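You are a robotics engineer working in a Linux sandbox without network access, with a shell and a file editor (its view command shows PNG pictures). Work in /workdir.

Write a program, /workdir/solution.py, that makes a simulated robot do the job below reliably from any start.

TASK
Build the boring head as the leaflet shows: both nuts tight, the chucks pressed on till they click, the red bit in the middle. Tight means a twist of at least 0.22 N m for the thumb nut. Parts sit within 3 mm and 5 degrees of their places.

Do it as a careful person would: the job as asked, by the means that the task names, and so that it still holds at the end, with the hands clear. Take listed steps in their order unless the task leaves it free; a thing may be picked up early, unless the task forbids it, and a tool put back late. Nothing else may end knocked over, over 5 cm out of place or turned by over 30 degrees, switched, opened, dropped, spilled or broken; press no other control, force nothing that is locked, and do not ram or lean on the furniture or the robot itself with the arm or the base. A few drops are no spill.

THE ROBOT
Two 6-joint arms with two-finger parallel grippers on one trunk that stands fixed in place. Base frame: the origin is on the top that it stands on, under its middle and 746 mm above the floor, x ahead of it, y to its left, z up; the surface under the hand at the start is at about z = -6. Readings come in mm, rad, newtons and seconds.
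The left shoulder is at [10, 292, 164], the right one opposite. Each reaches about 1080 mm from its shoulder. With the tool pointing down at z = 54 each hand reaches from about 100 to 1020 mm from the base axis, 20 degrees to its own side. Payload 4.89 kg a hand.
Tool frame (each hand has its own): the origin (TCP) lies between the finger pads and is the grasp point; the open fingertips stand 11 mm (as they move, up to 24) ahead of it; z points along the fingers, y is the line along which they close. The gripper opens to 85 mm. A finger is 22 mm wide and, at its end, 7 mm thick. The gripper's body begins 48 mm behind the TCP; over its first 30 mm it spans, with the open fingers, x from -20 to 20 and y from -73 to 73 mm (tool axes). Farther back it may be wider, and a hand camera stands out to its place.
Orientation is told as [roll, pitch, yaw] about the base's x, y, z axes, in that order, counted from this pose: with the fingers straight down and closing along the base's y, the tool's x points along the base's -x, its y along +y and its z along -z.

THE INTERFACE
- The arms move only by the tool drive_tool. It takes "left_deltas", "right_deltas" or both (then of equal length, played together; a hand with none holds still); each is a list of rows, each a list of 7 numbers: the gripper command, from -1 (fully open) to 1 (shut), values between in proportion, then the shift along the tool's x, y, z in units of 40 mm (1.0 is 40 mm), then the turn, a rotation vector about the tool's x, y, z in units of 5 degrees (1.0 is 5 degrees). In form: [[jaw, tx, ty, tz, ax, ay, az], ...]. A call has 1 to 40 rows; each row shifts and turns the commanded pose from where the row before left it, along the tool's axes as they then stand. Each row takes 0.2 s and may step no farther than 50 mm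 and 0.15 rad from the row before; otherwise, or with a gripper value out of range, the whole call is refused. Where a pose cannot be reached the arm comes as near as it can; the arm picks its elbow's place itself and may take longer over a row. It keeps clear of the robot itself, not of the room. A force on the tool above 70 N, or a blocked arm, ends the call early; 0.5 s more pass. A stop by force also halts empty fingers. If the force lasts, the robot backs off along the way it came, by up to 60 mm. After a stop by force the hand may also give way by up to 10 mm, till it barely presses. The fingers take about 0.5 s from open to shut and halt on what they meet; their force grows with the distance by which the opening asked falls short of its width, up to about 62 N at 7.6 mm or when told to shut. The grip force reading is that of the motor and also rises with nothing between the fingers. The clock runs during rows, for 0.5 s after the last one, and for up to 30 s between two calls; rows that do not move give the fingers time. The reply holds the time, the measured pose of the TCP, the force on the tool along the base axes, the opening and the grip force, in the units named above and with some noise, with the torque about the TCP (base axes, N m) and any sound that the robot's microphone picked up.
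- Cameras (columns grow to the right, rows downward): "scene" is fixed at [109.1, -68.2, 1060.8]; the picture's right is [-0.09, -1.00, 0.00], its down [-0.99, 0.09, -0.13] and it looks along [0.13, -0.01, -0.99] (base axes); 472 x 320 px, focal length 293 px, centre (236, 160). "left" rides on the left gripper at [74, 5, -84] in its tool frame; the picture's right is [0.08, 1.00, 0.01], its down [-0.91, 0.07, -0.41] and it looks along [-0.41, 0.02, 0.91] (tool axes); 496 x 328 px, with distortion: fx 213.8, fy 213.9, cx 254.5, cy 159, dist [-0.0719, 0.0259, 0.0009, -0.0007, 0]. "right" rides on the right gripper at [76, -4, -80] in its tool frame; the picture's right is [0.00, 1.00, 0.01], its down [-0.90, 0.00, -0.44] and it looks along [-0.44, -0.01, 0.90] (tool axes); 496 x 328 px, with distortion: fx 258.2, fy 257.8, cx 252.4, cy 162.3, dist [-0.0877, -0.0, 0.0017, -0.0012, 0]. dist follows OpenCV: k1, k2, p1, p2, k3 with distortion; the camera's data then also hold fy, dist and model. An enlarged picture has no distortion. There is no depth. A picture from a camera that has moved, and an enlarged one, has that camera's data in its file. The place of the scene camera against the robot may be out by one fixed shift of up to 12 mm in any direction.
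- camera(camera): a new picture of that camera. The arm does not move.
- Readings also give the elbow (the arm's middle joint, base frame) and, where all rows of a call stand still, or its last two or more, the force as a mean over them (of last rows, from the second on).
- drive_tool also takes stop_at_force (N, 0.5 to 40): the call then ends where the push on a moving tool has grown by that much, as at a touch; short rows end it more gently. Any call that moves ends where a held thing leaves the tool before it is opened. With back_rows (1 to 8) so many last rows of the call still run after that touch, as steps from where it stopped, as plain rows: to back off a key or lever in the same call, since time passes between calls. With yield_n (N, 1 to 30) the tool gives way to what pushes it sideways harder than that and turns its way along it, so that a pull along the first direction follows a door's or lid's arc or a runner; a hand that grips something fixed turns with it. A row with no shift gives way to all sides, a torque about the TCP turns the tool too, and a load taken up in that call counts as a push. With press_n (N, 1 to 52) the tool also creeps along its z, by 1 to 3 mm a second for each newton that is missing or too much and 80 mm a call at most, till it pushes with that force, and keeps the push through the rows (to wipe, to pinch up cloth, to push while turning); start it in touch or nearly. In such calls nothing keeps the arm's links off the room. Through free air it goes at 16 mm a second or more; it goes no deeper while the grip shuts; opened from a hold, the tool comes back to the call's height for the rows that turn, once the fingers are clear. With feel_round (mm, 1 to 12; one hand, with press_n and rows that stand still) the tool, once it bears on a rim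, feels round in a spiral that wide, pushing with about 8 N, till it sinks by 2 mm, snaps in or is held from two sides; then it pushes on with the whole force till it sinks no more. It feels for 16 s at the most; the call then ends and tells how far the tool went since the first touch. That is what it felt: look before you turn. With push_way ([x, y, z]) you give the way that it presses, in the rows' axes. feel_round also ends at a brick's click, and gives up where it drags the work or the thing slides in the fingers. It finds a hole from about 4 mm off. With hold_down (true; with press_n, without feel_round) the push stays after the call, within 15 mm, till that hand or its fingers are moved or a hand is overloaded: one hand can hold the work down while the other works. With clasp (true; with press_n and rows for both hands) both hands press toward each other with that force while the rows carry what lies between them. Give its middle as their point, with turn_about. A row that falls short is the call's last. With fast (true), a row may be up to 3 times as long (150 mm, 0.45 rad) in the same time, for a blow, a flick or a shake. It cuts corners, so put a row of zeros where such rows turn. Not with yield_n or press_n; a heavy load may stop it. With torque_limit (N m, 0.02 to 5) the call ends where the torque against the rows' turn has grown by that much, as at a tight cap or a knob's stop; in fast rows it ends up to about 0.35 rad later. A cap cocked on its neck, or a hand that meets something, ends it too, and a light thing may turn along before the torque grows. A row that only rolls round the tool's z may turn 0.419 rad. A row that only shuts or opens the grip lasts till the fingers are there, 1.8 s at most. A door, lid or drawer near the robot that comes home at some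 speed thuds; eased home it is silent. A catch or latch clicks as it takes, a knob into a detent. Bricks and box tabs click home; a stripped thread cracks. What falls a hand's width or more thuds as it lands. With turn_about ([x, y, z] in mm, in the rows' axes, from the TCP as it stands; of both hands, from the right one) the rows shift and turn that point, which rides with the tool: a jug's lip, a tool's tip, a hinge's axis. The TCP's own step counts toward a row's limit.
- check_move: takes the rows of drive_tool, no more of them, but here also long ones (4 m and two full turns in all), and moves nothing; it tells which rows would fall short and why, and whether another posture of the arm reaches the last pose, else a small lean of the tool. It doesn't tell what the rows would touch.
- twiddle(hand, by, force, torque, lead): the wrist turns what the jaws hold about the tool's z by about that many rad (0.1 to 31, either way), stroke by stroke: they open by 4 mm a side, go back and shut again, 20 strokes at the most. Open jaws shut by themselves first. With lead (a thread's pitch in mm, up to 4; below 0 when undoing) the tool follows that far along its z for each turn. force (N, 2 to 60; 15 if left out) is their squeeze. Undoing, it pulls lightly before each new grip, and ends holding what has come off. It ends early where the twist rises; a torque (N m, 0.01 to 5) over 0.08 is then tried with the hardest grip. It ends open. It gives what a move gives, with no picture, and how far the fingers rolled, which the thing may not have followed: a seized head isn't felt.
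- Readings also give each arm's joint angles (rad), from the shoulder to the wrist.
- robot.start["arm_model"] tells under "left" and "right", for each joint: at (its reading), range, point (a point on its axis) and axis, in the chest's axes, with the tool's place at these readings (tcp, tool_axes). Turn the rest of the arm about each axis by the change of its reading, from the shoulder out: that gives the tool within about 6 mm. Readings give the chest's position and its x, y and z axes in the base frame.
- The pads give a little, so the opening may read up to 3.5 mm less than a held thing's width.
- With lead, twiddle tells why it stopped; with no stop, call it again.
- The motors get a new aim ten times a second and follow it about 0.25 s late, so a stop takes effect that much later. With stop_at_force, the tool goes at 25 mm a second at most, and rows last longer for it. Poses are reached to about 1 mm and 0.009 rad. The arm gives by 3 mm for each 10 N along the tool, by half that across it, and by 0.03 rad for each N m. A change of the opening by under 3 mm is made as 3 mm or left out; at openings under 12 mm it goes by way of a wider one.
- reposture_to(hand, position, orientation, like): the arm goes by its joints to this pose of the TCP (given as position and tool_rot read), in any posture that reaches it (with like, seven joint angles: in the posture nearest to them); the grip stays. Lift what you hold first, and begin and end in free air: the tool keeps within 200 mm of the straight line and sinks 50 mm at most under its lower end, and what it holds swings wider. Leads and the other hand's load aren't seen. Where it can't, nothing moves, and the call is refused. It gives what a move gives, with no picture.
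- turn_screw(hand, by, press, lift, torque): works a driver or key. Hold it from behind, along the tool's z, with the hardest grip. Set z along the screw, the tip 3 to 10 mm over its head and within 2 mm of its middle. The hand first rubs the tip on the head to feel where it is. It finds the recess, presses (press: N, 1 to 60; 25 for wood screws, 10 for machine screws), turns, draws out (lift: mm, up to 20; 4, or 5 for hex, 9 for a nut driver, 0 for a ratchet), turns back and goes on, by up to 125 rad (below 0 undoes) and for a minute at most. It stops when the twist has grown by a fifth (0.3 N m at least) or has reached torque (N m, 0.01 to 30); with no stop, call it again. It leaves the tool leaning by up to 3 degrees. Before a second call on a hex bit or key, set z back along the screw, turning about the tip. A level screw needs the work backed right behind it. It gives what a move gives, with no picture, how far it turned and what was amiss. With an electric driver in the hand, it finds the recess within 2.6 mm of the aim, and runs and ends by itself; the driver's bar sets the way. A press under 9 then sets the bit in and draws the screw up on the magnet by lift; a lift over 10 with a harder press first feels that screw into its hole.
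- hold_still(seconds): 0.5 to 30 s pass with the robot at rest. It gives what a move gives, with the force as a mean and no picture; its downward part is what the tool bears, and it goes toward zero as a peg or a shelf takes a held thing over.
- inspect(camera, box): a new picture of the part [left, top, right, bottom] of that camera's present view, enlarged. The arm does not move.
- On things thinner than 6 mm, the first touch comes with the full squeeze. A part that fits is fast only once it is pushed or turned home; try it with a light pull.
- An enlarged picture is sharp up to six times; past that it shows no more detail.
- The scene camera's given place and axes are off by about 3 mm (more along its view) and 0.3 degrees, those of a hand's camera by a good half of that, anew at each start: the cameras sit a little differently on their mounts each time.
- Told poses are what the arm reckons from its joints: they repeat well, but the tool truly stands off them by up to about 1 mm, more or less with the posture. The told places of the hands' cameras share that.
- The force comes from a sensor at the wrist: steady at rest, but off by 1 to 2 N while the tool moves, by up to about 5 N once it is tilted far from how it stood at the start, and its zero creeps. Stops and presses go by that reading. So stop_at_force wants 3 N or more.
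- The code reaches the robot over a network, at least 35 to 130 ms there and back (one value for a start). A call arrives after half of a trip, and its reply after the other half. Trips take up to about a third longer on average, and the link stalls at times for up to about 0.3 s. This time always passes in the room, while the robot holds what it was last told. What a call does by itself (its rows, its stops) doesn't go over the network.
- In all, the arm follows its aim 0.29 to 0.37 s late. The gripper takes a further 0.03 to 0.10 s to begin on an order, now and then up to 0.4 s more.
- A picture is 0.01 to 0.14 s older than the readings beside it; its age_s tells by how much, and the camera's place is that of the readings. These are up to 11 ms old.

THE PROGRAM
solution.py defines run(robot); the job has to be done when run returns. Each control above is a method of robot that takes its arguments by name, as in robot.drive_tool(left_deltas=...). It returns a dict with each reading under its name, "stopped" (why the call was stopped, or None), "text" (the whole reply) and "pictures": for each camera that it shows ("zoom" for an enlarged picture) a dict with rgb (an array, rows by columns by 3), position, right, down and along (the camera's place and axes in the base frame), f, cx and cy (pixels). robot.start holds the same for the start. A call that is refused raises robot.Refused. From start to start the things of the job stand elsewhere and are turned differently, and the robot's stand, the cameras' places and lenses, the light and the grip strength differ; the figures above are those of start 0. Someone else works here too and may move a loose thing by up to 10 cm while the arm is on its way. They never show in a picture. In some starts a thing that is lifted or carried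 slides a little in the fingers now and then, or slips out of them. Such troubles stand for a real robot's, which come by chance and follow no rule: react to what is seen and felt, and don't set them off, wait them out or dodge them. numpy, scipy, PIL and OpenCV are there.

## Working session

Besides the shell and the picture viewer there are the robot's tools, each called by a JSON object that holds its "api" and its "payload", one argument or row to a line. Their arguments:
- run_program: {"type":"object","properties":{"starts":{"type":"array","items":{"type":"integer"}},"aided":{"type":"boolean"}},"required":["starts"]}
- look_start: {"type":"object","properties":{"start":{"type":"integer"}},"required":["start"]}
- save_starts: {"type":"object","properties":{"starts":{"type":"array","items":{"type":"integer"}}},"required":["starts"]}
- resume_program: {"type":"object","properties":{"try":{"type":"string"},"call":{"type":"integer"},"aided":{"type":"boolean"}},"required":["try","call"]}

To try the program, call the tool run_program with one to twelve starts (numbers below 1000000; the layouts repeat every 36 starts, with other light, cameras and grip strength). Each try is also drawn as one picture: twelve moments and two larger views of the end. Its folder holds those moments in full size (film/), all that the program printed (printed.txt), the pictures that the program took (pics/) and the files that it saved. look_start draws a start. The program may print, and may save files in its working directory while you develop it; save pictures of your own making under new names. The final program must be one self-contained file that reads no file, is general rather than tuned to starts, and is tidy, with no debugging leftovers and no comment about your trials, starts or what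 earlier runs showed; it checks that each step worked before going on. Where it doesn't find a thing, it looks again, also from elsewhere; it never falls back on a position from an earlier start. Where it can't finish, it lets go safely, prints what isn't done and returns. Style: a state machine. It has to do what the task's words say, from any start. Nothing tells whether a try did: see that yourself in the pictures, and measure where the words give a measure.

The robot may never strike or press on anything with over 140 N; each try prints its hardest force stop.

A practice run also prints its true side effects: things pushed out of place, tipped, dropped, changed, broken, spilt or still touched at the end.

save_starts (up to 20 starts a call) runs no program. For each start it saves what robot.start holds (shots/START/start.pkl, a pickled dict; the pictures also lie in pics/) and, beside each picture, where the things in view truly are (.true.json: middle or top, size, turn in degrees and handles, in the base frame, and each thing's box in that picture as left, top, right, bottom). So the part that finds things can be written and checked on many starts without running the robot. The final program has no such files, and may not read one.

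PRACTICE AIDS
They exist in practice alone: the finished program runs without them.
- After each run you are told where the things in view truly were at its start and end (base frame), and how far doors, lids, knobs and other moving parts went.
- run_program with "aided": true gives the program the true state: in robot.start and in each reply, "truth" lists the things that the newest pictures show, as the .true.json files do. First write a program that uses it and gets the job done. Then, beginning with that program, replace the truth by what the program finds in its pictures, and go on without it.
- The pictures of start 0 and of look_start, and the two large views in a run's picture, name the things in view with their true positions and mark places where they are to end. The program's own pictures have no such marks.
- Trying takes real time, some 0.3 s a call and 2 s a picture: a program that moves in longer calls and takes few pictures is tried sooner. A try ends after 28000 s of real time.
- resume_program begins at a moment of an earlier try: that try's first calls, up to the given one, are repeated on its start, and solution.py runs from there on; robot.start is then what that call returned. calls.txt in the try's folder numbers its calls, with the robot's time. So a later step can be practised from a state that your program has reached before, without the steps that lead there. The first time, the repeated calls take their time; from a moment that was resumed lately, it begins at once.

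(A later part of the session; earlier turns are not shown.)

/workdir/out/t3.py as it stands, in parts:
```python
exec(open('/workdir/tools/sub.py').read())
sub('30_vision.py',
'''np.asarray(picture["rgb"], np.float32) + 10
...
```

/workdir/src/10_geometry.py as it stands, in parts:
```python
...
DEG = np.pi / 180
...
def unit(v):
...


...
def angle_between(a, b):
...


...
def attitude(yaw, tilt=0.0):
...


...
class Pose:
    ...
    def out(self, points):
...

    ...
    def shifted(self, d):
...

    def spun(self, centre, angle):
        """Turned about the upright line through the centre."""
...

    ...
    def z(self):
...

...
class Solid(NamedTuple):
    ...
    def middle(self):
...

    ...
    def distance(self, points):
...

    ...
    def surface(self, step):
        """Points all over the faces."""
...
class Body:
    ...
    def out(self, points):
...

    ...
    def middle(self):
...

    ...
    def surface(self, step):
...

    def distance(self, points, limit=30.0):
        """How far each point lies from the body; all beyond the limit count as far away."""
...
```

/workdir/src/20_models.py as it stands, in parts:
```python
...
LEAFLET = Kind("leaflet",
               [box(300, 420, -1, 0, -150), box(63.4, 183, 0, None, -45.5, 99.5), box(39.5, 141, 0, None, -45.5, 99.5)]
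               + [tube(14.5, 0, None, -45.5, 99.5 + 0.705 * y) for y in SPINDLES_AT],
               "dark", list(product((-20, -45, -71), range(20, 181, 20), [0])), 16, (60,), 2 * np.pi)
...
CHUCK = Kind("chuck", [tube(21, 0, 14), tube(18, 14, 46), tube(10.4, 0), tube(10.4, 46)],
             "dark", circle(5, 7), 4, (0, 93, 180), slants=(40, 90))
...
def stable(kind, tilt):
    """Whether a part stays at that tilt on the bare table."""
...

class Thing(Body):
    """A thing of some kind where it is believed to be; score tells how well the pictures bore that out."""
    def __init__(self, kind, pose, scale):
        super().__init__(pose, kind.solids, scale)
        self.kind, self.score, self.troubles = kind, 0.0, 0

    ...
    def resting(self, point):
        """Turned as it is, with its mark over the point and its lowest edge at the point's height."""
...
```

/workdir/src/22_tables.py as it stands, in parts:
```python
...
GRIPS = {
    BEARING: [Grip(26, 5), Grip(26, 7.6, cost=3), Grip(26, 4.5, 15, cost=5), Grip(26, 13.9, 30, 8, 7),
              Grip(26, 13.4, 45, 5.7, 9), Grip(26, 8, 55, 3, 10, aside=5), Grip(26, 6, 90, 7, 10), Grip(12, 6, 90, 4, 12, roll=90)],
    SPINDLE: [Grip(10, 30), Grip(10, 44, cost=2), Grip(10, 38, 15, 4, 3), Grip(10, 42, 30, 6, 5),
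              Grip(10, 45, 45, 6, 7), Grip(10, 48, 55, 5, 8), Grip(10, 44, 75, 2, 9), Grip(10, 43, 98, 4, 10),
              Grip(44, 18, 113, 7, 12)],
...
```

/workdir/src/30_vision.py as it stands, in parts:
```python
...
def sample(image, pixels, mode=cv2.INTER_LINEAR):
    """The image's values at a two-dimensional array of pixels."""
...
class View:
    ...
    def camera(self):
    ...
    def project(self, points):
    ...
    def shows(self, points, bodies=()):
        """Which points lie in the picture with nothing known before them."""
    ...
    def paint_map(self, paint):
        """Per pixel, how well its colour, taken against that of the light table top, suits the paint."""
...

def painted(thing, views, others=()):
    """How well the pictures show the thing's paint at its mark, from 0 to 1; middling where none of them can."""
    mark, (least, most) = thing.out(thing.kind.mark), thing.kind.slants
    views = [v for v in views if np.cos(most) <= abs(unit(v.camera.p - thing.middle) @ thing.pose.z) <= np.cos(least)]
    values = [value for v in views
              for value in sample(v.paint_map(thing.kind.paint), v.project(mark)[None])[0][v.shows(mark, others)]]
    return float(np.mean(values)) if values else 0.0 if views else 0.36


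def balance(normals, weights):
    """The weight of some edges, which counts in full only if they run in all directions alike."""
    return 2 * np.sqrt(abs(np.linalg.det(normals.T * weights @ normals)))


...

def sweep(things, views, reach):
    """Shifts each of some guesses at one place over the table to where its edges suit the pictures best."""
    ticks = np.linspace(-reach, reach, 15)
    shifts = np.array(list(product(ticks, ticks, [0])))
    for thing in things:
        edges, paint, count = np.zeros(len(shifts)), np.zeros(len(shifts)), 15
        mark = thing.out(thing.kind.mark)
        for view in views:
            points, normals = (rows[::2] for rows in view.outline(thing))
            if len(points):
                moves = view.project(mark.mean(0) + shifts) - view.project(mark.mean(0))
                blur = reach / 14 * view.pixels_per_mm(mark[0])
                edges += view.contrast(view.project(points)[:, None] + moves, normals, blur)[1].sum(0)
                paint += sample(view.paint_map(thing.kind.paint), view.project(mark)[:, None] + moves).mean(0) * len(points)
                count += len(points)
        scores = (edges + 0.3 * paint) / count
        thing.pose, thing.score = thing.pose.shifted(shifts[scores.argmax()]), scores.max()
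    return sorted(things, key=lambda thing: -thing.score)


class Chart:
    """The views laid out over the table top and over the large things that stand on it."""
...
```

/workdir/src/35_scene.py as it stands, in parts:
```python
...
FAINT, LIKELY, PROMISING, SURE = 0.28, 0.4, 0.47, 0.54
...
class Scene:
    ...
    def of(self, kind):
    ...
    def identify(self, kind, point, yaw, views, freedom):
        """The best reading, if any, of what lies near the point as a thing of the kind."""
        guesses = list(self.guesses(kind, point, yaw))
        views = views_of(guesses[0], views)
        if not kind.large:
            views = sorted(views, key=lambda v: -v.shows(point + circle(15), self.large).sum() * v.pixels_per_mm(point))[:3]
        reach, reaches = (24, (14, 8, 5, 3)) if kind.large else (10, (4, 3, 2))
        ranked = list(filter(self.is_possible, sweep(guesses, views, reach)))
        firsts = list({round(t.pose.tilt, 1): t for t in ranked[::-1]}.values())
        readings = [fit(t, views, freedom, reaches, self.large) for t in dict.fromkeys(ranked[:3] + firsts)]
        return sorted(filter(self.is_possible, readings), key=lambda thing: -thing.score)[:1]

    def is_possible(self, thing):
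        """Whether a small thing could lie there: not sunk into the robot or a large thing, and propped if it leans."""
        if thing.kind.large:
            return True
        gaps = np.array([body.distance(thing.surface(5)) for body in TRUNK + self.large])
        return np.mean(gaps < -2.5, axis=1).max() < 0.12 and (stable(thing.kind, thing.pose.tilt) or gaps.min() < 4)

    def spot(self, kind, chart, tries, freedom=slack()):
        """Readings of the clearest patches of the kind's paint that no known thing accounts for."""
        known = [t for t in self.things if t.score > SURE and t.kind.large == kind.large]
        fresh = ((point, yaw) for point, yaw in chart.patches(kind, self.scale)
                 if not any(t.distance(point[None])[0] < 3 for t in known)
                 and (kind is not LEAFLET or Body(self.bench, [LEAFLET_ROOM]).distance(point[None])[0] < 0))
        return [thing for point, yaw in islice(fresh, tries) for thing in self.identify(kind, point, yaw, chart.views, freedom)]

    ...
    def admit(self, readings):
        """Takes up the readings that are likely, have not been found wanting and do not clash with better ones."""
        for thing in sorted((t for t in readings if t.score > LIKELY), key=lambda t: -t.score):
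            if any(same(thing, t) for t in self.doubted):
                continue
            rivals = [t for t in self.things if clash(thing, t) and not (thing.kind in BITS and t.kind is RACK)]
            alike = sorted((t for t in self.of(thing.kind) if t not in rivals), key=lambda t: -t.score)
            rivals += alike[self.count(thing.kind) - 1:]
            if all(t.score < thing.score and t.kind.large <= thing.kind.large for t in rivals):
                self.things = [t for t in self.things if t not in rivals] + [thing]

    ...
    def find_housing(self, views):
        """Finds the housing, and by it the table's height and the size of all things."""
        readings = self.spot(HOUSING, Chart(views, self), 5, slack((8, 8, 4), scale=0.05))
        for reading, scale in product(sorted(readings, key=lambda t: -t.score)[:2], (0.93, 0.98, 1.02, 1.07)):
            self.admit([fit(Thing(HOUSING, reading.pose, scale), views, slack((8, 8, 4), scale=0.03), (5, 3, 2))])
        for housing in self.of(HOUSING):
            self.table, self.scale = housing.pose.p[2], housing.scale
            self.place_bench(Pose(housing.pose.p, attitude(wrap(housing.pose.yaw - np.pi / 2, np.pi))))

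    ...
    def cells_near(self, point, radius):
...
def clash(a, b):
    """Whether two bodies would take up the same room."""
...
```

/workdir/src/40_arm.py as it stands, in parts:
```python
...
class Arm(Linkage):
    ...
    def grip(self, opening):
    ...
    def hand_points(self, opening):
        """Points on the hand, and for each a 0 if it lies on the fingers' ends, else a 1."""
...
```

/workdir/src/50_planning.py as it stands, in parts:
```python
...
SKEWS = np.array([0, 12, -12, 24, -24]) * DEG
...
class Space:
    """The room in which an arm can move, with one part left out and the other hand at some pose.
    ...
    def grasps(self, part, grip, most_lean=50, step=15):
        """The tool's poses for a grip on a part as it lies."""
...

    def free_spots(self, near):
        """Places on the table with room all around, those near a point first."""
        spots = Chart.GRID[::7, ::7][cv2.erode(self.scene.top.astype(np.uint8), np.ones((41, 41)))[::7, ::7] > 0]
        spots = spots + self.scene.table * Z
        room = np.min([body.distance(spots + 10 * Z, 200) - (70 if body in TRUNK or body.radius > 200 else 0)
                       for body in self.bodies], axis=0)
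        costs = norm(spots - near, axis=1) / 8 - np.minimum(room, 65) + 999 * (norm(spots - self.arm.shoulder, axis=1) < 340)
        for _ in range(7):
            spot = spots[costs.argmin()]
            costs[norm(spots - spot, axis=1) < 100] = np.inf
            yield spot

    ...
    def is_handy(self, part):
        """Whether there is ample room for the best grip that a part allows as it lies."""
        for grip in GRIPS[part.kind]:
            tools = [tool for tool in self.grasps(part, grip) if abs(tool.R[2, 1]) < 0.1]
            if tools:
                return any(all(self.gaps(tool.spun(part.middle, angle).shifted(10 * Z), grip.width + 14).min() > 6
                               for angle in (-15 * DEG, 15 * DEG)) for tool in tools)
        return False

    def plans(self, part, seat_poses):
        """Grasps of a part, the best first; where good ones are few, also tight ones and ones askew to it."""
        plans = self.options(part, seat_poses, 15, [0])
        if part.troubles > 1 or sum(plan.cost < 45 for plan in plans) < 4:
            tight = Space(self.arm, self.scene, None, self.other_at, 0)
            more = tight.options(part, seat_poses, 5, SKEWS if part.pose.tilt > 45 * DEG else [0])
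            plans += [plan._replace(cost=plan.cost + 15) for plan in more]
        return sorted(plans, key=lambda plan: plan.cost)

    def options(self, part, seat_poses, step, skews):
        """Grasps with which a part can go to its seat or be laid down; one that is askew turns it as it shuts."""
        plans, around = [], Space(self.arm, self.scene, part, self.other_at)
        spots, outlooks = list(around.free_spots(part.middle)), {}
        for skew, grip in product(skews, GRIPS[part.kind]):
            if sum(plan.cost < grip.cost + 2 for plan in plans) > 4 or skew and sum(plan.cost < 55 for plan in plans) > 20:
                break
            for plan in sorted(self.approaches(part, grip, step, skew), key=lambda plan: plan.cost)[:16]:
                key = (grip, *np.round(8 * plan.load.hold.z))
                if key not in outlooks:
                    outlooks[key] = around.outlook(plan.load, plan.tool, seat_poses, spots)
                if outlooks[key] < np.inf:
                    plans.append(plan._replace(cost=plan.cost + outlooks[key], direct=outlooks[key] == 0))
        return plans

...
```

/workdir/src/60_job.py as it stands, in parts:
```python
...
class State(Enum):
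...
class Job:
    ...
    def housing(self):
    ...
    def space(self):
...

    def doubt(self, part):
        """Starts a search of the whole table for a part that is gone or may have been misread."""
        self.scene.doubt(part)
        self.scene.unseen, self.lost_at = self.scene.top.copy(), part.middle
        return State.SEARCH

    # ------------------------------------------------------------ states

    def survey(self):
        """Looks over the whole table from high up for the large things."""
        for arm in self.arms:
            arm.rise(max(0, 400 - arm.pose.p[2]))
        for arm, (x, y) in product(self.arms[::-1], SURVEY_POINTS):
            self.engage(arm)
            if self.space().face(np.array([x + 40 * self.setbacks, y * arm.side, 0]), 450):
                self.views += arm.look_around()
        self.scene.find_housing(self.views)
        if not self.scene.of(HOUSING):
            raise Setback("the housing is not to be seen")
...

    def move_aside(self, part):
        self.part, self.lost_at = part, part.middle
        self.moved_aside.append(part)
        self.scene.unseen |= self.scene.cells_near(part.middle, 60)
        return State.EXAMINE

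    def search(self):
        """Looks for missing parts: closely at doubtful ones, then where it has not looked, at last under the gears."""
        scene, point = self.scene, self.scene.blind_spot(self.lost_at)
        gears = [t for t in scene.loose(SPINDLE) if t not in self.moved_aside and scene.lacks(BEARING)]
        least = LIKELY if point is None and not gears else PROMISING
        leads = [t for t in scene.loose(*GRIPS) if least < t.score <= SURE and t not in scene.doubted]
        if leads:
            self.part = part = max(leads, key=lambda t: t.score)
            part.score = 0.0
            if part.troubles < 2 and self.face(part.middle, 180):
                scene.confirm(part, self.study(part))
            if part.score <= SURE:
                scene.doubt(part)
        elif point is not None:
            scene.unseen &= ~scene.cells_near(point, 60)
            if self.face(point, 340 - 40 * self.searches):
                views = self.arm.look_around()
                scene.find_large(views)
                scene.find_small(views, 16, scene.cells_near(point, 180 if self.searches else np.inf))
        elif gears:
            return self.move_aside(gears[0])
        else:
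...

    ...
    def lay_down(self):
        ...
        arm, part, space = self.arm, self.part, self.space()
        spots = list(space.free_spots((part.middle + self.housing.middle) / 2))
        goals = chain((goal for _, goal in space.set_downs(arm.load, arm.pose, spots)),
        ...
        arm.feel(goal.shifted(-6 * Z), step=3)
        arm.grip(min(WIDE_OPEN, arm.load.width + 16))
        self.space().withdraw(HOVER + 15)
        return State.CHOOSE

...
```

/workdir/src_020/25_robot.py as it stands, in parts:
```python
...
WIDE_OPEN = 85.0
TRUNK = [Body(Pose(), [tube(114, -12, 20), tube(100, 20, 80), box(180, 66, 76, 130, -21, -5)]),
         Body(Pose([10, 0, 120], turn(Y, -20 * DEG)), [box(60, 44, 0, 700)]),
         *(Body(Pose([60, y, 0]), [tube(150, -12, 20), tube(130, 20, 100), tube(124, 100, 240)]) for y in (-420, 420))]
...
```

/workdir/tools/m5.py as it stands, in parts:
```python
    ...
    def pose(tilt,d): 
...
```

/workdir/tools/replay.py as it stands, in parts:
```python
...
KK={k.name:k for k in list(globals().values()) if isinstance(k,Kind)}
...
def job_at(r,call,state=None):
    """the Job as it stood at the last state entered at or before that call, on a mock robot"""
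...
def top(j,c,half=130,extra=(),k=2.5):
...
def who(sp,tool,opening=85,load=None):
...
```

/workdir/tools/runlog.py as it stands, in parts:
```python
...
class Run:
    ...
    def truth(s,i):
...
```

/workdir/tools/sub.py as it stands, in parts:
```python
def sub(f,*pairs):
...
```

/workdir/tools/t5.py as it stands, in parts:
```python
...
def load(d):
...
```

```bash
cd /workdir && export OMP_NUM_THREADS=1 OPENBLAS_NUM_THREADS=1 && sed -n '/^1803s/,/^1886s/p' runs/022_start15/printed.txt | cut -c1-170; cat > /tmp/v15.py <<'EOF'
exec(open('/workdir/tools/replay.py').read())
r=Run('022_start15')
j=job_at(r,847,'APPROACH');p=j.part;arm=j.arms[1];j.arm=arm
sp=Space(arm,j.scene);ar=Space(arm,j.scene,p)
print('handy',ar.is_handy(p))
ex=[]
for g in GRIPS[CHUCK][:6]:
    for t in sp.grasps(p,g,62):
        if abs(t.R[2,1])<.3:
            print(tuple(g)[:4],round(t.R[2,1],2),round(angle_between(t.z,-Z)/DEG),who(ar,t,18),who(ar,t,32),who(ar,t.shifted(10*Z),32))
            if abs(t.R[2,1])<.1 and g.height==24: ex.append((t.out(arm.hand_points(32)[0]),(0,0,255)))
ex.append((list(ar.free_spots((p.middle+j.housing.middle)/2)),(255,255,255)))
print(ex[-1])
cv2.imwrite('/tmp/a.png',top(j,p.middle,330,ex,1.3))
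EOF
python3 /tmp/v15.py
```

```text
1803s #819 >EXAMINE r chuck
   plans 63 6.3s 36.0 (18, 30, 90, 7) o32 False
   plans 63 3.8s 35.5 (18, 30, 90, 7) o32 False
   confirm chuck 0.68 [ 407.  -185.9    8.6] t93 y90 moved [ 0.6  0.4 -0.4] TRUE[-0.  -0.1 -0.6] t92
1818s #825 >APPROACH r chuck
   plans 59 3.5s 35.9 (18, 30, 90, 7) o32 False
   confirm chuck 0.68 [ 406.9 -185.8    8.6] t93 y90 moved [-0.1  0.   0. ] TRUE[ 0.1 -0.2 -0.6] t92
   plans 59 3.1s 35.7 (18, 30, 90, 7) o32 False
   PLAN 36 (18, 30, 90, 7) o32 lean3 skew0
1830s #830 >PICK r chuck
  #831 dr stop_5 p[ 407.5 -193.3   25.7] F[0 0 1] o31.9  
1837s #835 >LAY_DOWN r chuck
  #838 dr stop_4 p[ 405.3 -194.5   25.8] F[-1  0  1] o16.1 TOUCH 
1844s #841 >EXAMINE r chuck
   plans 63 6.8s 36.3 (18, 30, 90, 7) o32 False
   plans 60 3.6s 35.8 (18, 30, 90, 7) o32 False
   confirm chuck 0.71 [ 405.3 -187.1    8.6] t93 y86 moved [ 0.2 -0.   0.1] TRUE[-0.3  0.1 -0.6] t92
1859s #847 >APPROACH r chuck
   plans 60 3.4s 35.9 (18, 30, 90, 7) o32 False
   confirm chuck 0.68 [ 405.  -187.1    8.6] t93 y90 moved [-0.3 -0.   0. ] TRUE[-0.   0.1 -0.6] t92
   plans 60 3.4s 35.7 (18, 30, 90, 7) o32 False
   PLAN 36 (18, 30, 90, 7) o32 lean3 skew0
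1871s #852 >PICK r chuck
  #853 dr stop_5 p[ 404.6 -194.1   26.3] F[0 0 1] o31.2  
1879s #857 >LAY_DOWN r chuck
  #860 dr stop_4 p[ 405.6 -194.7   26.3] F[0 0 2] o16.1 TOUCH 
1886s #863 >EXAMINE r chuck
handy True
(18, 24, 46, -0.5) -0.0 47 (-1, 'rack', 'hand') (0, 'rack', 'hand') (10, 'rack', 'hand')
(18, 24, 46, -0.5) -0.26 49 (-7, 'rack', 'hand') (-9, 'rack', 'hand') (-4, 'rack', 'hand')
(18, 24, 46, -0.5) -0.26 49 (-2, 'self/table', 'hand') (-3, 'self/table', 'hand') (7, 'self/table', 'hand')
(18, 24, 46, -0.5) 0.0 47 (-1, 'rack', 'hand') (0, 'rack', 'hand') (10, 'rack', 'hand')
(18, 24, 46, -0.5) 0.26 49 (-7, 'rack', 'hand') (-9, 'rack', 'hand') (-4, 'rack', 'hand')
(18, 24, 46, -0.5) 0.26 49 (-2, 'self/table', 'hand') (-3, 'self/table', 'hand') (7, 'self/table', 'hand')
(18, 36, 46, -0.5) -0.0 47 (-2, 'rack', 'hand') (-1, 'rack', 'hand') (7, 'rack', 'hand')
(18, 36, 46, -0.5) -0.26 49 (-12, 'rack', 'hand') (-13, 'rack', 'hand') (-4, 'rack', 'hand')
(18, 36, 46, -0.5) -0.26 49 (-2, 'self/table', 'hand') (-4, 'self/table', 'hand') (6, 'self/table', 'hand')
(18, 36, 46, -0.5) 0.0 47 (-2, 'rack', 'hand') (-1, 'rack', 'hand') (7, 'rack', 'hand')
(18, 36, 46, -0.5) 0.26 49 (-12, 'rack', 'hand') (-13, 'rack', 'hand') (-4, 'rack', 'hand')
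(18, 36, 46, -0.5) 0.26 49 (-3, 'self/table', 'hand') (-4, 'self/table', 'hand') (6, 'self/table', 'hand')
(18, 30, 90, 7) -0.0 3 (2, 'self/table', 'hand') (3, 'self/table', 'hand') (13, 'self/table', 'hand')
(18, 30, 90, 7) -0.26 15 (-2, 'self/table', 'hand') (-3, 'self/table', 'hand') (7, 'self/table', 'hand')
(18, 30, 90, 7) -0.26 15 (-2, 'self/table', 'hand') (-3, 'self/table', 'hand') (7, 'self/table', 'hand')
(18, 30, 90, 7) 0.0 3 (2, 'self/table', 'hand') (3, 'self/table', 'hand') (13, 'self/table', 'hand')
(18, 30, 90, 7) 0.26 15 (-2, 'self/table', 'hand') (-3, 'self/table', 'hand') (7, 'self/table', 'hand')
(18, 30, 90, 7) 0.26 15 (-2, 'self/table', 'hand') (-3, 'self/table', 'hand') (7, 'self/table', 'hand')
(18, 28, 65, 3) -0.0 28 (2, 'self/table', 'hand') (3, 'self/table', 'hand') (13, 'self/table', 'hand')
(18, 28, 65, 3) -0.26 32 (-2, 'self/table', 'hand') (-3, 'self/table', 'hand') (7, 'rack', 'hand')
(18, 28, 65, 3) -0.26 32 (-2, 'self/table', 'hand') (-3, 'self/table', 'hand') (7, 'self/table', 'hand')
(18, 28, 65, 3) 0.0 28 (2, 'self/table', 'hand') (3, 'self/table', 'hand') (13, 'self/table', 'hand')
(18, 28, 65, 3) 0.26 32 (-2, 'self/table', 'hand') (-3, 'self/table', 'hand') (7, 'rack', 'hand')
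(18, 28, 65, 3) 0.26 32 (-2, 'self/table', 'hand') (-3, 'self/table', 'hand') (7, 'self/table', 'hand')
([array([ 405. , -171. ,   -1.3]), array([ 174. , -129. ,   -1.3]), array([384. , -66. ,  -1.3]), array([ 426. , -276. ,   -1.3]), array([174. ,  81. ,  -1.3]), array([384. ,  39. ,  -1.3]), array([195. , -24. ,  -1.3])], (255, 255, 255))
```

```bash
cd /workdir && export OMP_NUM_THREADS=1 OPENBLAS_NUM_THREADS=1 && cp -r src src_022 && cat tools/refind.py tools/bench.py && cat > /tmp/e.py <<'EOF'
exec(open('/workdir/tools/sub.py').read())
sub('30_vision.py', ('def painted(', 'def balance('), '''def views_of_paint(thing, views):
    """The views that look at the thing from a side on which it is painted."""
    least, most = thing.kind.slants
    return [v for v in views if np.cos(most) <= abs(unit(v.camera.p - thing.middle) @ thing.pose.z) <= np.cos(least)]


def painted(thing, views, others=()):
    """How well the pictures show the thing's paint at its mark, from 0 to 1; middling where none of them can."""
    mark, views = thing.out(thing.kind.mark), views_of_paint(thing, views)
    values = [value for v in views
              for value in sample(v.paint_map(thing.kind.paint), v.project(mark)[None])[0][v.shows(mark, others)]]
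    return float(np.mean(values)) if values else 0.0 if views else 0.36


''')
EOF
python3 /tmp/e.py; sed -n '/^def views_of_paint/,/^def likeness/p' src/30_vision.py; cat tools/sub.py
```

```text
# in every search step of a run: which truly visible loose parts would be found if they were missing
exec(open('/workdir/tools/replay.py').read())
name,lo,hi=sys.argv[1],int(sys.argv[2]),int(sys.argv[3]);kinds=[KK[k] for k in sys.argv[4].split(',')]
r=Run(name);S=pickle.load(open(r.d+'/scenes.pkl','rb'))
for a,b in zip(S,S[1:]):
    if a[1]!='SEARCH' or not lo<=a[0]<=hi or sum(e[0]=='inspect' for e in r.log[a[0]+1:b[0]+1])!=4: continue
    V=r.views(a[0]+1,b[0]);sc=job_at(r,a[0]).scene;T=[]
    for i in range(a[0],b[0]+1): T+=[t for t in r.truth(i) if t.kind in kinds and not any(norm(u.middle-t.middle)<9 for u in T+sc.seated)]
    T=[t for t in T if any(v.shows(t.middle+circle(25)+12*Z,sc.large).all() for v in V)]
    if not T: continue
    sc.things=[t for t in sc.things if t in sc.seated or t.kind not in kinds and t.score>SURE];ch=Chart(V,sc);out=[]
    for k in {t.kind for t in T}:
        P=list(islice(ch.patches(k,sc.scale),60));R=sc.spot(k,ch,16)
        for t in T:
            if t.kind is k: out.append(f"{k.name} t{t.pose.tilt/DEG:.0f} {t.middle[:2].round()} rank {next((i for i,(p,_) in enumerate(P) if norm((p-t.out(k.mark.mean(0)))[:2])<12),None)} score {max([u.score for u in R if norm(u.middle-t.middle)<7],default=0):.2f};")
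        out.append(f"false {[round(float(u.score),2) for u in R if u.score>LIKELY and not any(norm(u.middle-t.middle)<9 for t in T)]}")
    print(a[0],*out,flush=True)
# replays the survey pictures of runs and compares what is found with the truth
exec(open('/workdir/tools/replay.py').read())
def survey_of(name):
    r=Run(name);c=int(re.search(r'#(\d+) >CALIBRATE',r.txt)[1]);e=int(re.search(r'#(\d+) >(EXAMINE|SEARCH)',r.txt)[1])
    V=r.views(3,c);sc=Scene();sc.table,sc.scale=r.table,r.scale
    m=re.search(r'fit calibrate housing \S+ \[.*?\] t0 y(\S+)',r.txt)
    h=Thing(HOUSING,Pose(r.hp,attitude(float(m[1])*DEG)),r.scale);h.score=1;sc.things=[h]
    sc.place_bench(Pose(h.pose.p,attitude(wrap(h.pose.yaw-np.pi/2,np.pi))));sc.find_large(V)
    T=[]
    for i in range(0,e):
        T+=[t for t in r.truth(i) if not any(norm(u.middle-t.middle)<9 and u.kind is t.kind for u in T)]
    return r,V,sc,T
if __name__=='__main__':
  for name in sys.argv[1:]:
    r,V,sc,T=survey_of(name);R=[];ad=sc.admit;sc.admit=lambda x:(R.extend(x),ad(x));t0=time.time();sc.find_small(V,10)
    ok=lambda t:any(u.kind is t.kind and norm(u.middle-t.middle)<6 for u in T)
    f=lambda t:f'{t.kind.name} {t.score:.2f} {t.middle.round()} t{t.pose.tilt/DEG:.0f}'
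    print(name,len(T),f'{time.time()-t0:.0f}s','FALSE?',[f(t) for t in sc.loose(*GRIPS) if not ok(t)],'MISSED',[f(u) for u in T if not any(u.kind is t.kind and norm(u.middle-t.middle)<6 for t in sc.things)],flush=True)
    pickle.dump([(t.kind.name,ok(t),t.score,painted(t,views_of(t,V),sc.large),t.pose.tilt/DEG,t.middle) for t in R],open(f'out/bench_{name}.pkl','wb'))
def views_of_paint(thing, views):
    """The views that look at the thing from a side on which it is painted."""
    least, most = thing.kind.slants
    return [v for v in views if np.cos(most) <= abs(unit(v.camera.p - thing.middle) @ thing.pose.z) <= np.cos(least)]


def painted(thing, views, others=()):
    """How well the pictures show the thing's paint at its mark, from 0 to 1; middling where none of them can."""
    mark, views = thing.out(thing.kind.mark), views_of_paint(thing, views)
    values = [value for v in views
              for value in sample(v.paint_map(thing.kind.paint), v.project(mark)[None])[0][v.shows(mark, others)]]
    return float(np.mean(values)) if values else 0.0 if views else 0.36


def balance(normals, weights):
    """The weight of some edges, which counts in full only if they run in all directions alike."""
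    return 2 * np.sqrt(abs(np.linalg.det(normals.T * weights @ normals)))


def likeness(thing, views, others=()):
def sub(f,*pairs):
    f='/workdir/src/'+f;s=open(f).read()
    for a,b in zip(pairs[::2],pairs[1::2]):
        if isinstance(a,tuple):
            i=s.index(a[0]);j=s.index(a[1],i+1) if a[1] else len(s);s=s[:i]+b+s[j:]
        else:
            assert s.count(a)==1,(s.count(a),a);s=s.replace(a,b)
    open(f,'w').write(s)
```

```bash
cd /workdir && export OMP_NUM_THREADS=1 OPENBLAS_NUM_THREADS=1 && cat > /tmp/e.py <<'EOF'
exec(open('/workdir/tools/sub.py').read())
sub('35_scene.py',
'ranked = list(filter(self.is_possible, sweep(guesses, views, reach)))','ranked = [t for t in sweep(guesses, views, reach) if self.is_credible(t, views)]',
'return sorted(filter(self.is_possible, readings), key=lambda thing: -thing.score)[:1]','return best_first(t for t in readings if self.is_credible(t, views))[:1]',
('    def is_possible(','    def spot('),'''    def is_credible(self, thing, views):
        """A small thing must show its paint if it lies on its side, be propped if it leans and not be sunk into anything."""
        if thing.kind.large:
            return True
        if abs(thing.pose.z[2]) < 0.5 and not views_of_paint(thing, views):
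            return False
        gaps = np.array([body.distance(thing.surface(5)) for body in TRUNK + self.large])
        return np.mean(gaps < -2.5, axis=1).max() < 0.12 and (stable(thing.kind, thing.pose.tilt) or gaps.min() < 4)

''',
'for thing in sorted((t for t in readings if t.score > LIKELY), key=lambda t: -t.score):','for thing in best_first(t for t in readings if t.score > LIKELY):',
'alike = sorted((t for t in self.of(thing.kind) if t not in rivals), key=lambda t: -t.score)','alike = best_first(t for t in self.of(thing.kind) if t not in rivals)',
'product(sorted(readings, key=lambda t: -t.score)[:2],','product(best_first(readings)[:2],')
sub('30_vision.py','    return sorted(things, key=lambda thing: -thing.score)\n','    return best_first(things)\n',
'def sweep(','def best_first(things):\n    return sorted(things, key=lambda thing: -thing.score)\n\n\ndef sweep(')
sub('20_models.py','self.kind, self.score, self.troubles = kind, 0.0, 0','self.kind, self.score, self.troubles, self.laid_at = kind, 0.0, 0, []')
sub('50_planning.py',
('    def free_spots(','        spots = Chart'),'''    def free_spots(self, part):
        """Places with room all around on which a part has not been laid yet, those on its way to the housing first."""
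        near = (part.middle + self.scene.bench.p) / 2
''',
'''        for _ in range(7):
''','''        for spot in part.laid_at[-3:]:
            costs[norm((spots - spot)[:, :2], axis=1) < 80] = np.inf
        for _ in range(7):
''',
'list(around.free_spots(part.middle))','list(around.free_spots(part))',
'if part.troubles > 1 or sum(','if part.troubles + len(part.laid_at) > 1 or sum(')
sub('60_job.py','list(space.free_spots((part.middle + self.housing.middle) / 2))','list(space.free_spots(part))',
'''        arm.grip(min(WIDE_OPEN, arm.load.width + 16))
''','''        arm.grip(min(WIDE_OPEN, arm.load.width + 16))
        part.laid_at.append(part.middle)
''',
('    def doubt(','    # -----'),'''    def doubt(self, part):
        """Starts a search around a part that is gone or may have been misread."""
        self.scene.doubt(part)
        self.mark_unseen(part.middle, 160)
        return State.SEARCH

    def mark_unseen(self, point, radius):
        self.lost_at = point
        self.scene.unseen |= self.scene.cells_near(point, radius)

    def move_aside(self, part):
        """Starts to lay a part elsewhere, after which its place is searched."""
        self.part = part
        self.moved_aside.append(part)
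        self.mark_unseen(part.middle, 60)
        return State.EXAMINE

''',
('''    def move_aside(self, part):
        self.part, self.lost_at''','    def search('),'')
EOF
python3 /tmp/e.py; cat tools/env.py | head -40; cat > /tmp/t.py <<'EOF'
exec(open('/workdir/tools/replay.py').read())
r=Run('022_start15')
j=job_at(r,847,'APPROACH');arm=j.arms[1];sc=j.scene;sc.things=[j.housing,*sc.of(LEAFLET)]
sp=Space(arm,sc)
for s in (.94,1.06):
  for k in GRIPS:
    for tilt in k.rests:
        if not stable(k,tilt): continue
        p=Thing(k,Pose(R=attitude(np.pi/2,tilt)),s).resting(np.array([400,-300,sc.table]))
        for g in GRIPS[k]:
            T=[t for t in sp.grasps(p,g) if abs(t.R[2,1])<.1]
            if T: print(s,k.name,round(tilt/DEG),tuple(g)[:4],round(max(sp.gaps(t,g.width+14).min() for t in T),1));break
EOF
python3 /tmp/t.py
```

```text
import sys,glob,pickle,time,json
sys.path.insert(0,'/workdir/tools')
from mont import mont
for f in sorted(glob.glob('/workdir/src/[0-8]*.py')): exec(compile(open(f).read(),f,'exec'))
np.set_printoptions(precision=2,suppress=True,linewidth=200)
cv2.setNumThreads(1)
NAMES={'ball bearing':BEARING,'geared spindle':SPINDLE,'thumb nut':NUT,'quick chuck':CHUCK,'gear cover':COVER,'thick washer':WASHER,'red dowel bit':RED_BIT,'black dowel bit':BLACK_BIT}
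def draw(v,things,others=(),k=2,block=False):
    im=cv2.resize(v.rgb[:,:,::-1],None,fx=k,fy=k,interpolation=cv2.INTER_CUBIC)
    if block:
        g=np.stack(np.meshgrid(np.arange(4,v.size[0]-4,6),np.arange(4,v.size[1]-4,6)),-1).reshape(-1,2);c=v.camera;d=np.c_[(g-v.centre)/v.f,np.ones(len(g))]@c.R.T;P=c.p+d*(-c.p[2]/d[:,2:])
        for a in g[~v.shows(P)]: cv2.circle(im,tuple((a*k).astype(int)),1,(255,0,255),-1)
    for t in things:
        for a in v.project(v.outline(t,[o for o in others if o is not t])[0]):cv2.circle(im,tuple(np.round((a*k+(k-1)/2)*16).astype(int)),10,(0,255,0),-1,cv2.LINE_AA,4)
    return im
class FA:
    def __init__(s): s.mount=np.zeros(6);s.offset=np.zeros(3)
def views_from(log,names=None):
    arms={'left':FA(),'right':FA()};vs=[]
    for e in log:
        if names and e['name'] not in names: continue
        p=dict(e['pic'])
        if p['rgb'].ndim<3:p['rgb']=cv2.imdecode(p['rgb'],1)
        a=arms[e['hand']];a.pose=Pose(e['p'],e['R']);sd=1 if e['hand']=='left' else -1;L=Linkage(sd);O=Linkage(-sd)
        b=TRUNK+[Body(a.pose,finger_solids(e['open']))]+[link_body(*l) for l in L.links(np.delete(e['q'],2))[:2]+O.links(O.joints(Pose([380,-sd*520,400],tool_axes(0))))[:2]]
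        vs.append(View(p,a,b))
    return vs,arms
def true_thing(t,s):
    R=attitude(t['yaw']*DEG,t['tilt']*DEG);return Thing(NAMES[t['name']],Pose(np.array(t['centre'])-R[:,2]*t['size'][2]/2,R),s)
0.94 bearing 0 (26, 5, 0, 0) 6.2
0.94 bearing 90 (26, 13.4, 45, 5.7) 1.7
0.94 spindle 0 (10, 30, 0, 0) 28.4
0.94 spindle 37 (10, 30, 0, 0) 18.2
0.94 spindle 113 (10, 44, 75, 2) 2.2
0.94 cover 0 (56, 8, 0, 0) 11.8
0.94 washer 0 (22, 1.1, 0, 0) 2.2
0.94 nut 0 (29.3, 6, 0, 0) 7.4
0.94 nut 90 (29.3, 13, 45, 5) 3.9
0.94 nut 180 (29.3, 1.4, 135, 7.5) 2.2
0.94 chuck 0 (18, 20, 0, 0) 19.6
0.94 chuck 93 (18, 24, 46, -0.5) 2.4
0.94 chuck 180 (18, 36, 135, -1) 2.9
0.94 red bit 91 (7.6, 44, 45, -6.3) 0.7
0.94 black bit 91 (7.6, 44, 45, -6.3) 0.7
1.06 bearing 0 (26, 5, 0, 0) 6.5
1.06 bearing 90 (26, 13.4, 45, 5.7) 2.6
1.06 spindle 0 (10, 30, 0, 0) 32.0
1.06 spindle 37 (10, 30, 0, 0) 21.3
1.06 spindle 113 (10, 44, 75, 2) 3.3
1.06 cover 0 (56, 8, 0, 0) 11.2
1.06 washer 0 (22, 1.1, 0, 0) 2.3
1.06 nut 0 (29.3, 6, 0, 0) 7.7
1.06 nut 90 (29.3, 13, 45, 5) 5.0
1.06 nut 180 (29.3, 1.4, 135, 7.5) 3.0
1.06 chuck 0 (18, 20, 0, 0) 22.0
1.06 chuck 93 (18, 24, 46, -0.5) 3.6
1.06 chuck 180 (18, 36, 135, -1) 4.1
1.06 red bit 91 (7.6, 44, 45, -6.3) 1.9
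1.06 black bit 91 (7.6, 44, 45, -6.3) 1.9
```

```bash
cd /workdir && export OMP_NUM_THREADS=1 OPENBLAS_NUM_THREADS=1 && cat > /tmp/e.py <<'EOF'
exec(open('/workdir/tools/sub.py').read())
sub('50_planning.py','for spot in part.laid_at[-3:]:','for spot in part.laid_at[1:][-3:]:',
'"""Places with room all around on which a part has not been laid yet, those on its way to the housing first."""','"""Places with room all around, near a part\'s way to the housing; new ones if it is laid again and again."""',
('                return any(all(self.gaps(tool.spun','        return False'),'''                return any(all(self.gaps(tool.spun(part.middle, angle).shifted(4 * Z), grip.width + 14).min() > 4.3
                               for angle in SKEWS[:3]) for tool in tools)
''')
EOF
python3 /tmp/e.py; cat > /tmp/f.py <<'EOF'
# false readings in search steps
exec(open('/workdir/tools/replay.py').read())
name,lo,hi=sys.argv[1],int(sys.argv[2]),int(sys.argv[3]);kinds=[KK[k] for k in sys.argv[4].split(',')]
r=Run(name);S=pickle.load(open(r.d+'/scenes.pkl','rb'));n=0
for a,b in zip(S,S[1:]):
    if a[1]!='SEARCH' or not lo<=a[0]<=hi or sum(e[0]=='inspect' for e in r.log[a[0]+1:b[0]+1])!=4: continue
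    V=r.views(a[0]+1,b[0]);sc=job_at(r,a[0]).scene;T=[]
    for i in range(a[0],b[0]+1): T+=[t for t in r.truth(i)]
    sc.things=[t for t in sc.things if t.score>SURE];ch=Chart(V,sc);out=[];n+=1
    for k in kinds:
        out+=[f'{k.name} {u.score:.2f} {u.middle.round()} t{u.pose.tilt/DEG:.0f}' for u in sc.spot(k,ch,16) if u.score>LIKELY and not any(norm(u.middle-t.middle)<9 and t.kind is k for t in T) and not any(clash(u,t) and t.score>u.score for t in sc.things)]
    if out: print(a[0],*out,sep='; ',flush=True)
print(n,'looks')
EOF
(timeout 570 python3 /tmp/f.py 022_start18 0 620 bearing > /tmp/o1 &) ; timeout 570 python3 /tmp/f.py 022_start18 0 300 "washer,nut,chuck,red bit,spindle"; cat /tmp/o1
```

```text
97; washer 0.44 [371. -55.  33.] t37; washer 0.45 [388. -13.  33.] t37; washer 0.49 [357. -91.  33.] t37
103; chuck 0.50 [399. 159.  25.] t93
117; chuck 0.47 [339. 106.  35.] t93
123; washer 0.51 [263. -31.  30.] t20; washer 0.45 [278.  44.  30.] t20; washer 0.45 [ 275. -125.   -4.] t0; chuck 0.52 [ 221. -103.   10.] t93
139; washer 0.45 [291.  48.  30.] t20; washer 0.44 [358. -93.  33.] t37; washer 0.40 [462.  -7.  -4.] t0; nut 0.45 [287.  46.  40.] t90; chuck 0.46 [274.  40.  35.] t93
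153; washer 0.42 [579. 200.  -1.] t20
169; washer 0.40 [472.  -4.  -4.] t0
175; washer 0.49 [281.  50.  33.] t37; washer 0.57 [581. 196.  -4.] t0
181; washer 0.43 [286.  50.  30.] t20; washer 0.55 [338. 116.  -4.] t0
187; washer 0.41 [283.  50.  33.] t37; washer 0.45 [266. -30.  30.] t20
193; washer 0.43 [ 202. -107.   -4.] t0; washer 0.42 [384. -14.  33.] t37; washer 0.40 [315.  26.  -4.] t0
199; washer 0.41 [473.   2.  -4.] t0; chuck 0.48 [344. 101.  10.] t93
205; washer 0.48 [288.  52.  30.] t20; washer 0.43 [581. 199.  -1.] t20
211; washer 0.41 [ 480. -143.    2.] t37; washer 0.40 [ 256. -396.    2.] t37; washer 0.42 [ 254. -279.   22.] t37; washer 0.41 [ 206. -108.   -4.] t0; washer 0.51 [256. -35.  30.] t20; washer 0.47 [ 493. -171.   -4.] t0; nut 0.44 [ 262. -122.   15.] t90; chuck 0.49 [206. -92.  10.] t93; red bit 0.50 [ 256. -410.   -1.] t91; red bit 0.41 [ 239. -374.   19.] t91
227; washer 0.52 [579. 189.  -1.] t20
233; washer 0.51 [268. -35.  33.] t37; washer 0.40 [469.  87.  -4.] t0; washer 0.41 [ 211. -107.    2.] t37; washer 0.50 [ 278. -125.   -4.] t0; washer 0.43 [360. -88.  30.] t20; chuck 0.42 [ 270. -116.   10.] t93
247; nut 0.42 [430.  33.  40.] t90; chuck 0.47 [ 319. -179.   24.] t93; chuck 0.50 [ 318. -178.   24.] t93; chuck 0.45 [ 330. -173.   35.] t93
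253; washer 0.44 [471.  90.  -4.] t0; chuck 0.46 [358. -62.  35.] t93; chuck 0.55 [488. 195.  17.] t180
139; bearing 0.41 [248.  80.  38.] t90
233; bearing 0.47 [ 317. -166.   27.] t90
299; bearing 0.41 [ 208. -362.   27.] t90
46 looks
```

```bash
cd /workdir && grep -h "slipped" runs/01[5-9]*/printed.txt runs/02*/printed.txt | sort | uniq -c; ls -d runs/01[5-9]* runs/02* | wc -l; ls exp; cat tools/exp.sh tools/build.sh
```

```text
      2 INSERT: the bearing has slipped from the fingers
      1 INSERT: the chuck has slipped from the fingers
      1 INSERT: the nut has slipped from the fingers
      1 INSERT: the spindle has slipped from the fingers
      6 LAY_DOWN: the chuck has slipped from the fingers
      1 LAY_DOWN: the spindle has slipped from the fingers
      8 PICK: the chuck has slipped from the fingers
      1 PICK: the nut has slipped from the fingers
      1 PICK: the spindle has slipped from the fingers
      1 PICK: the washer has slipped from the fingers
53
e1.py
e2.py
e3.py
e4.py
e5.py
e6.py
e7.py
lib0.py
y1.py
y2.py
y3.py
cd /workdir; cat src/*.py exp/$1.py > solution.py; python3 -c "import solution"
cd /workdir; if [ "$1" = final ]; then cat src/[0-8]*.py > solution.py; else cat src/*.py > solution.py; fi; python3 -c "import solution" && wc -l solution.py
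```

```bash
cd /workdir && ls runs | tail -3 && sh tools/build.sh && grep -n "def is_handy" -A 10 solution.py && grep -n "def doubt" -A 8 solution.py
```

```text
022_start48
022_start55
022_start7
1839 solution.py
1292:    def is_handy(self, part):
1293-        """Whether there is ample room for the best grip that a part allows as it lies."""
1294-        for grip in GRIPS[part.kind]:
1295-            tools = [tool for tool in self.grasps(part, grip) if abs(tool.R[2, 1]) < 0.1]
1296-            if tools:
1297-                return any(all(self.gaps(tool.spun(part.middle, angle).shifted(4 * Z), grip.width + 14).min() > 4.3
1298-                               for angle in SKEWS[:3]) for tool in tools)
1299-        return False
1300-
1301-    def plans(self, part, seat_poses):
1302-        """Grasps of a part, the best first; where good ones are few, also tight ones and ones askew to it."""
863:    def doubt(self, part):
864-        """Keeps a part only for want of a better one, or not at all if it is unlikely."""
865-        part.score = min(part.score, SURE)
866-        self.doubted.append(part)
867-        if part.score <= LIKELY:
868-            self.things = self.besides(part)
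869-
870-    def count(self, kind):
871-        """How many things of the kind there are in all."""
--
1496:    def doubt(self, part):
1497-        """Starts a search around a part that is gone or may have been misread."""
1498-        self.scene.doubt(part)
1499-        self.mark_unseen(part.middle, 160)
1500-        return State.SEARCH
1501-
1502-    def mark_unseen(self, point, radius):
1503-        self.lost_at = point
1504-        self.scene.unseen |= self.scene.cells_near(point, radius)
```

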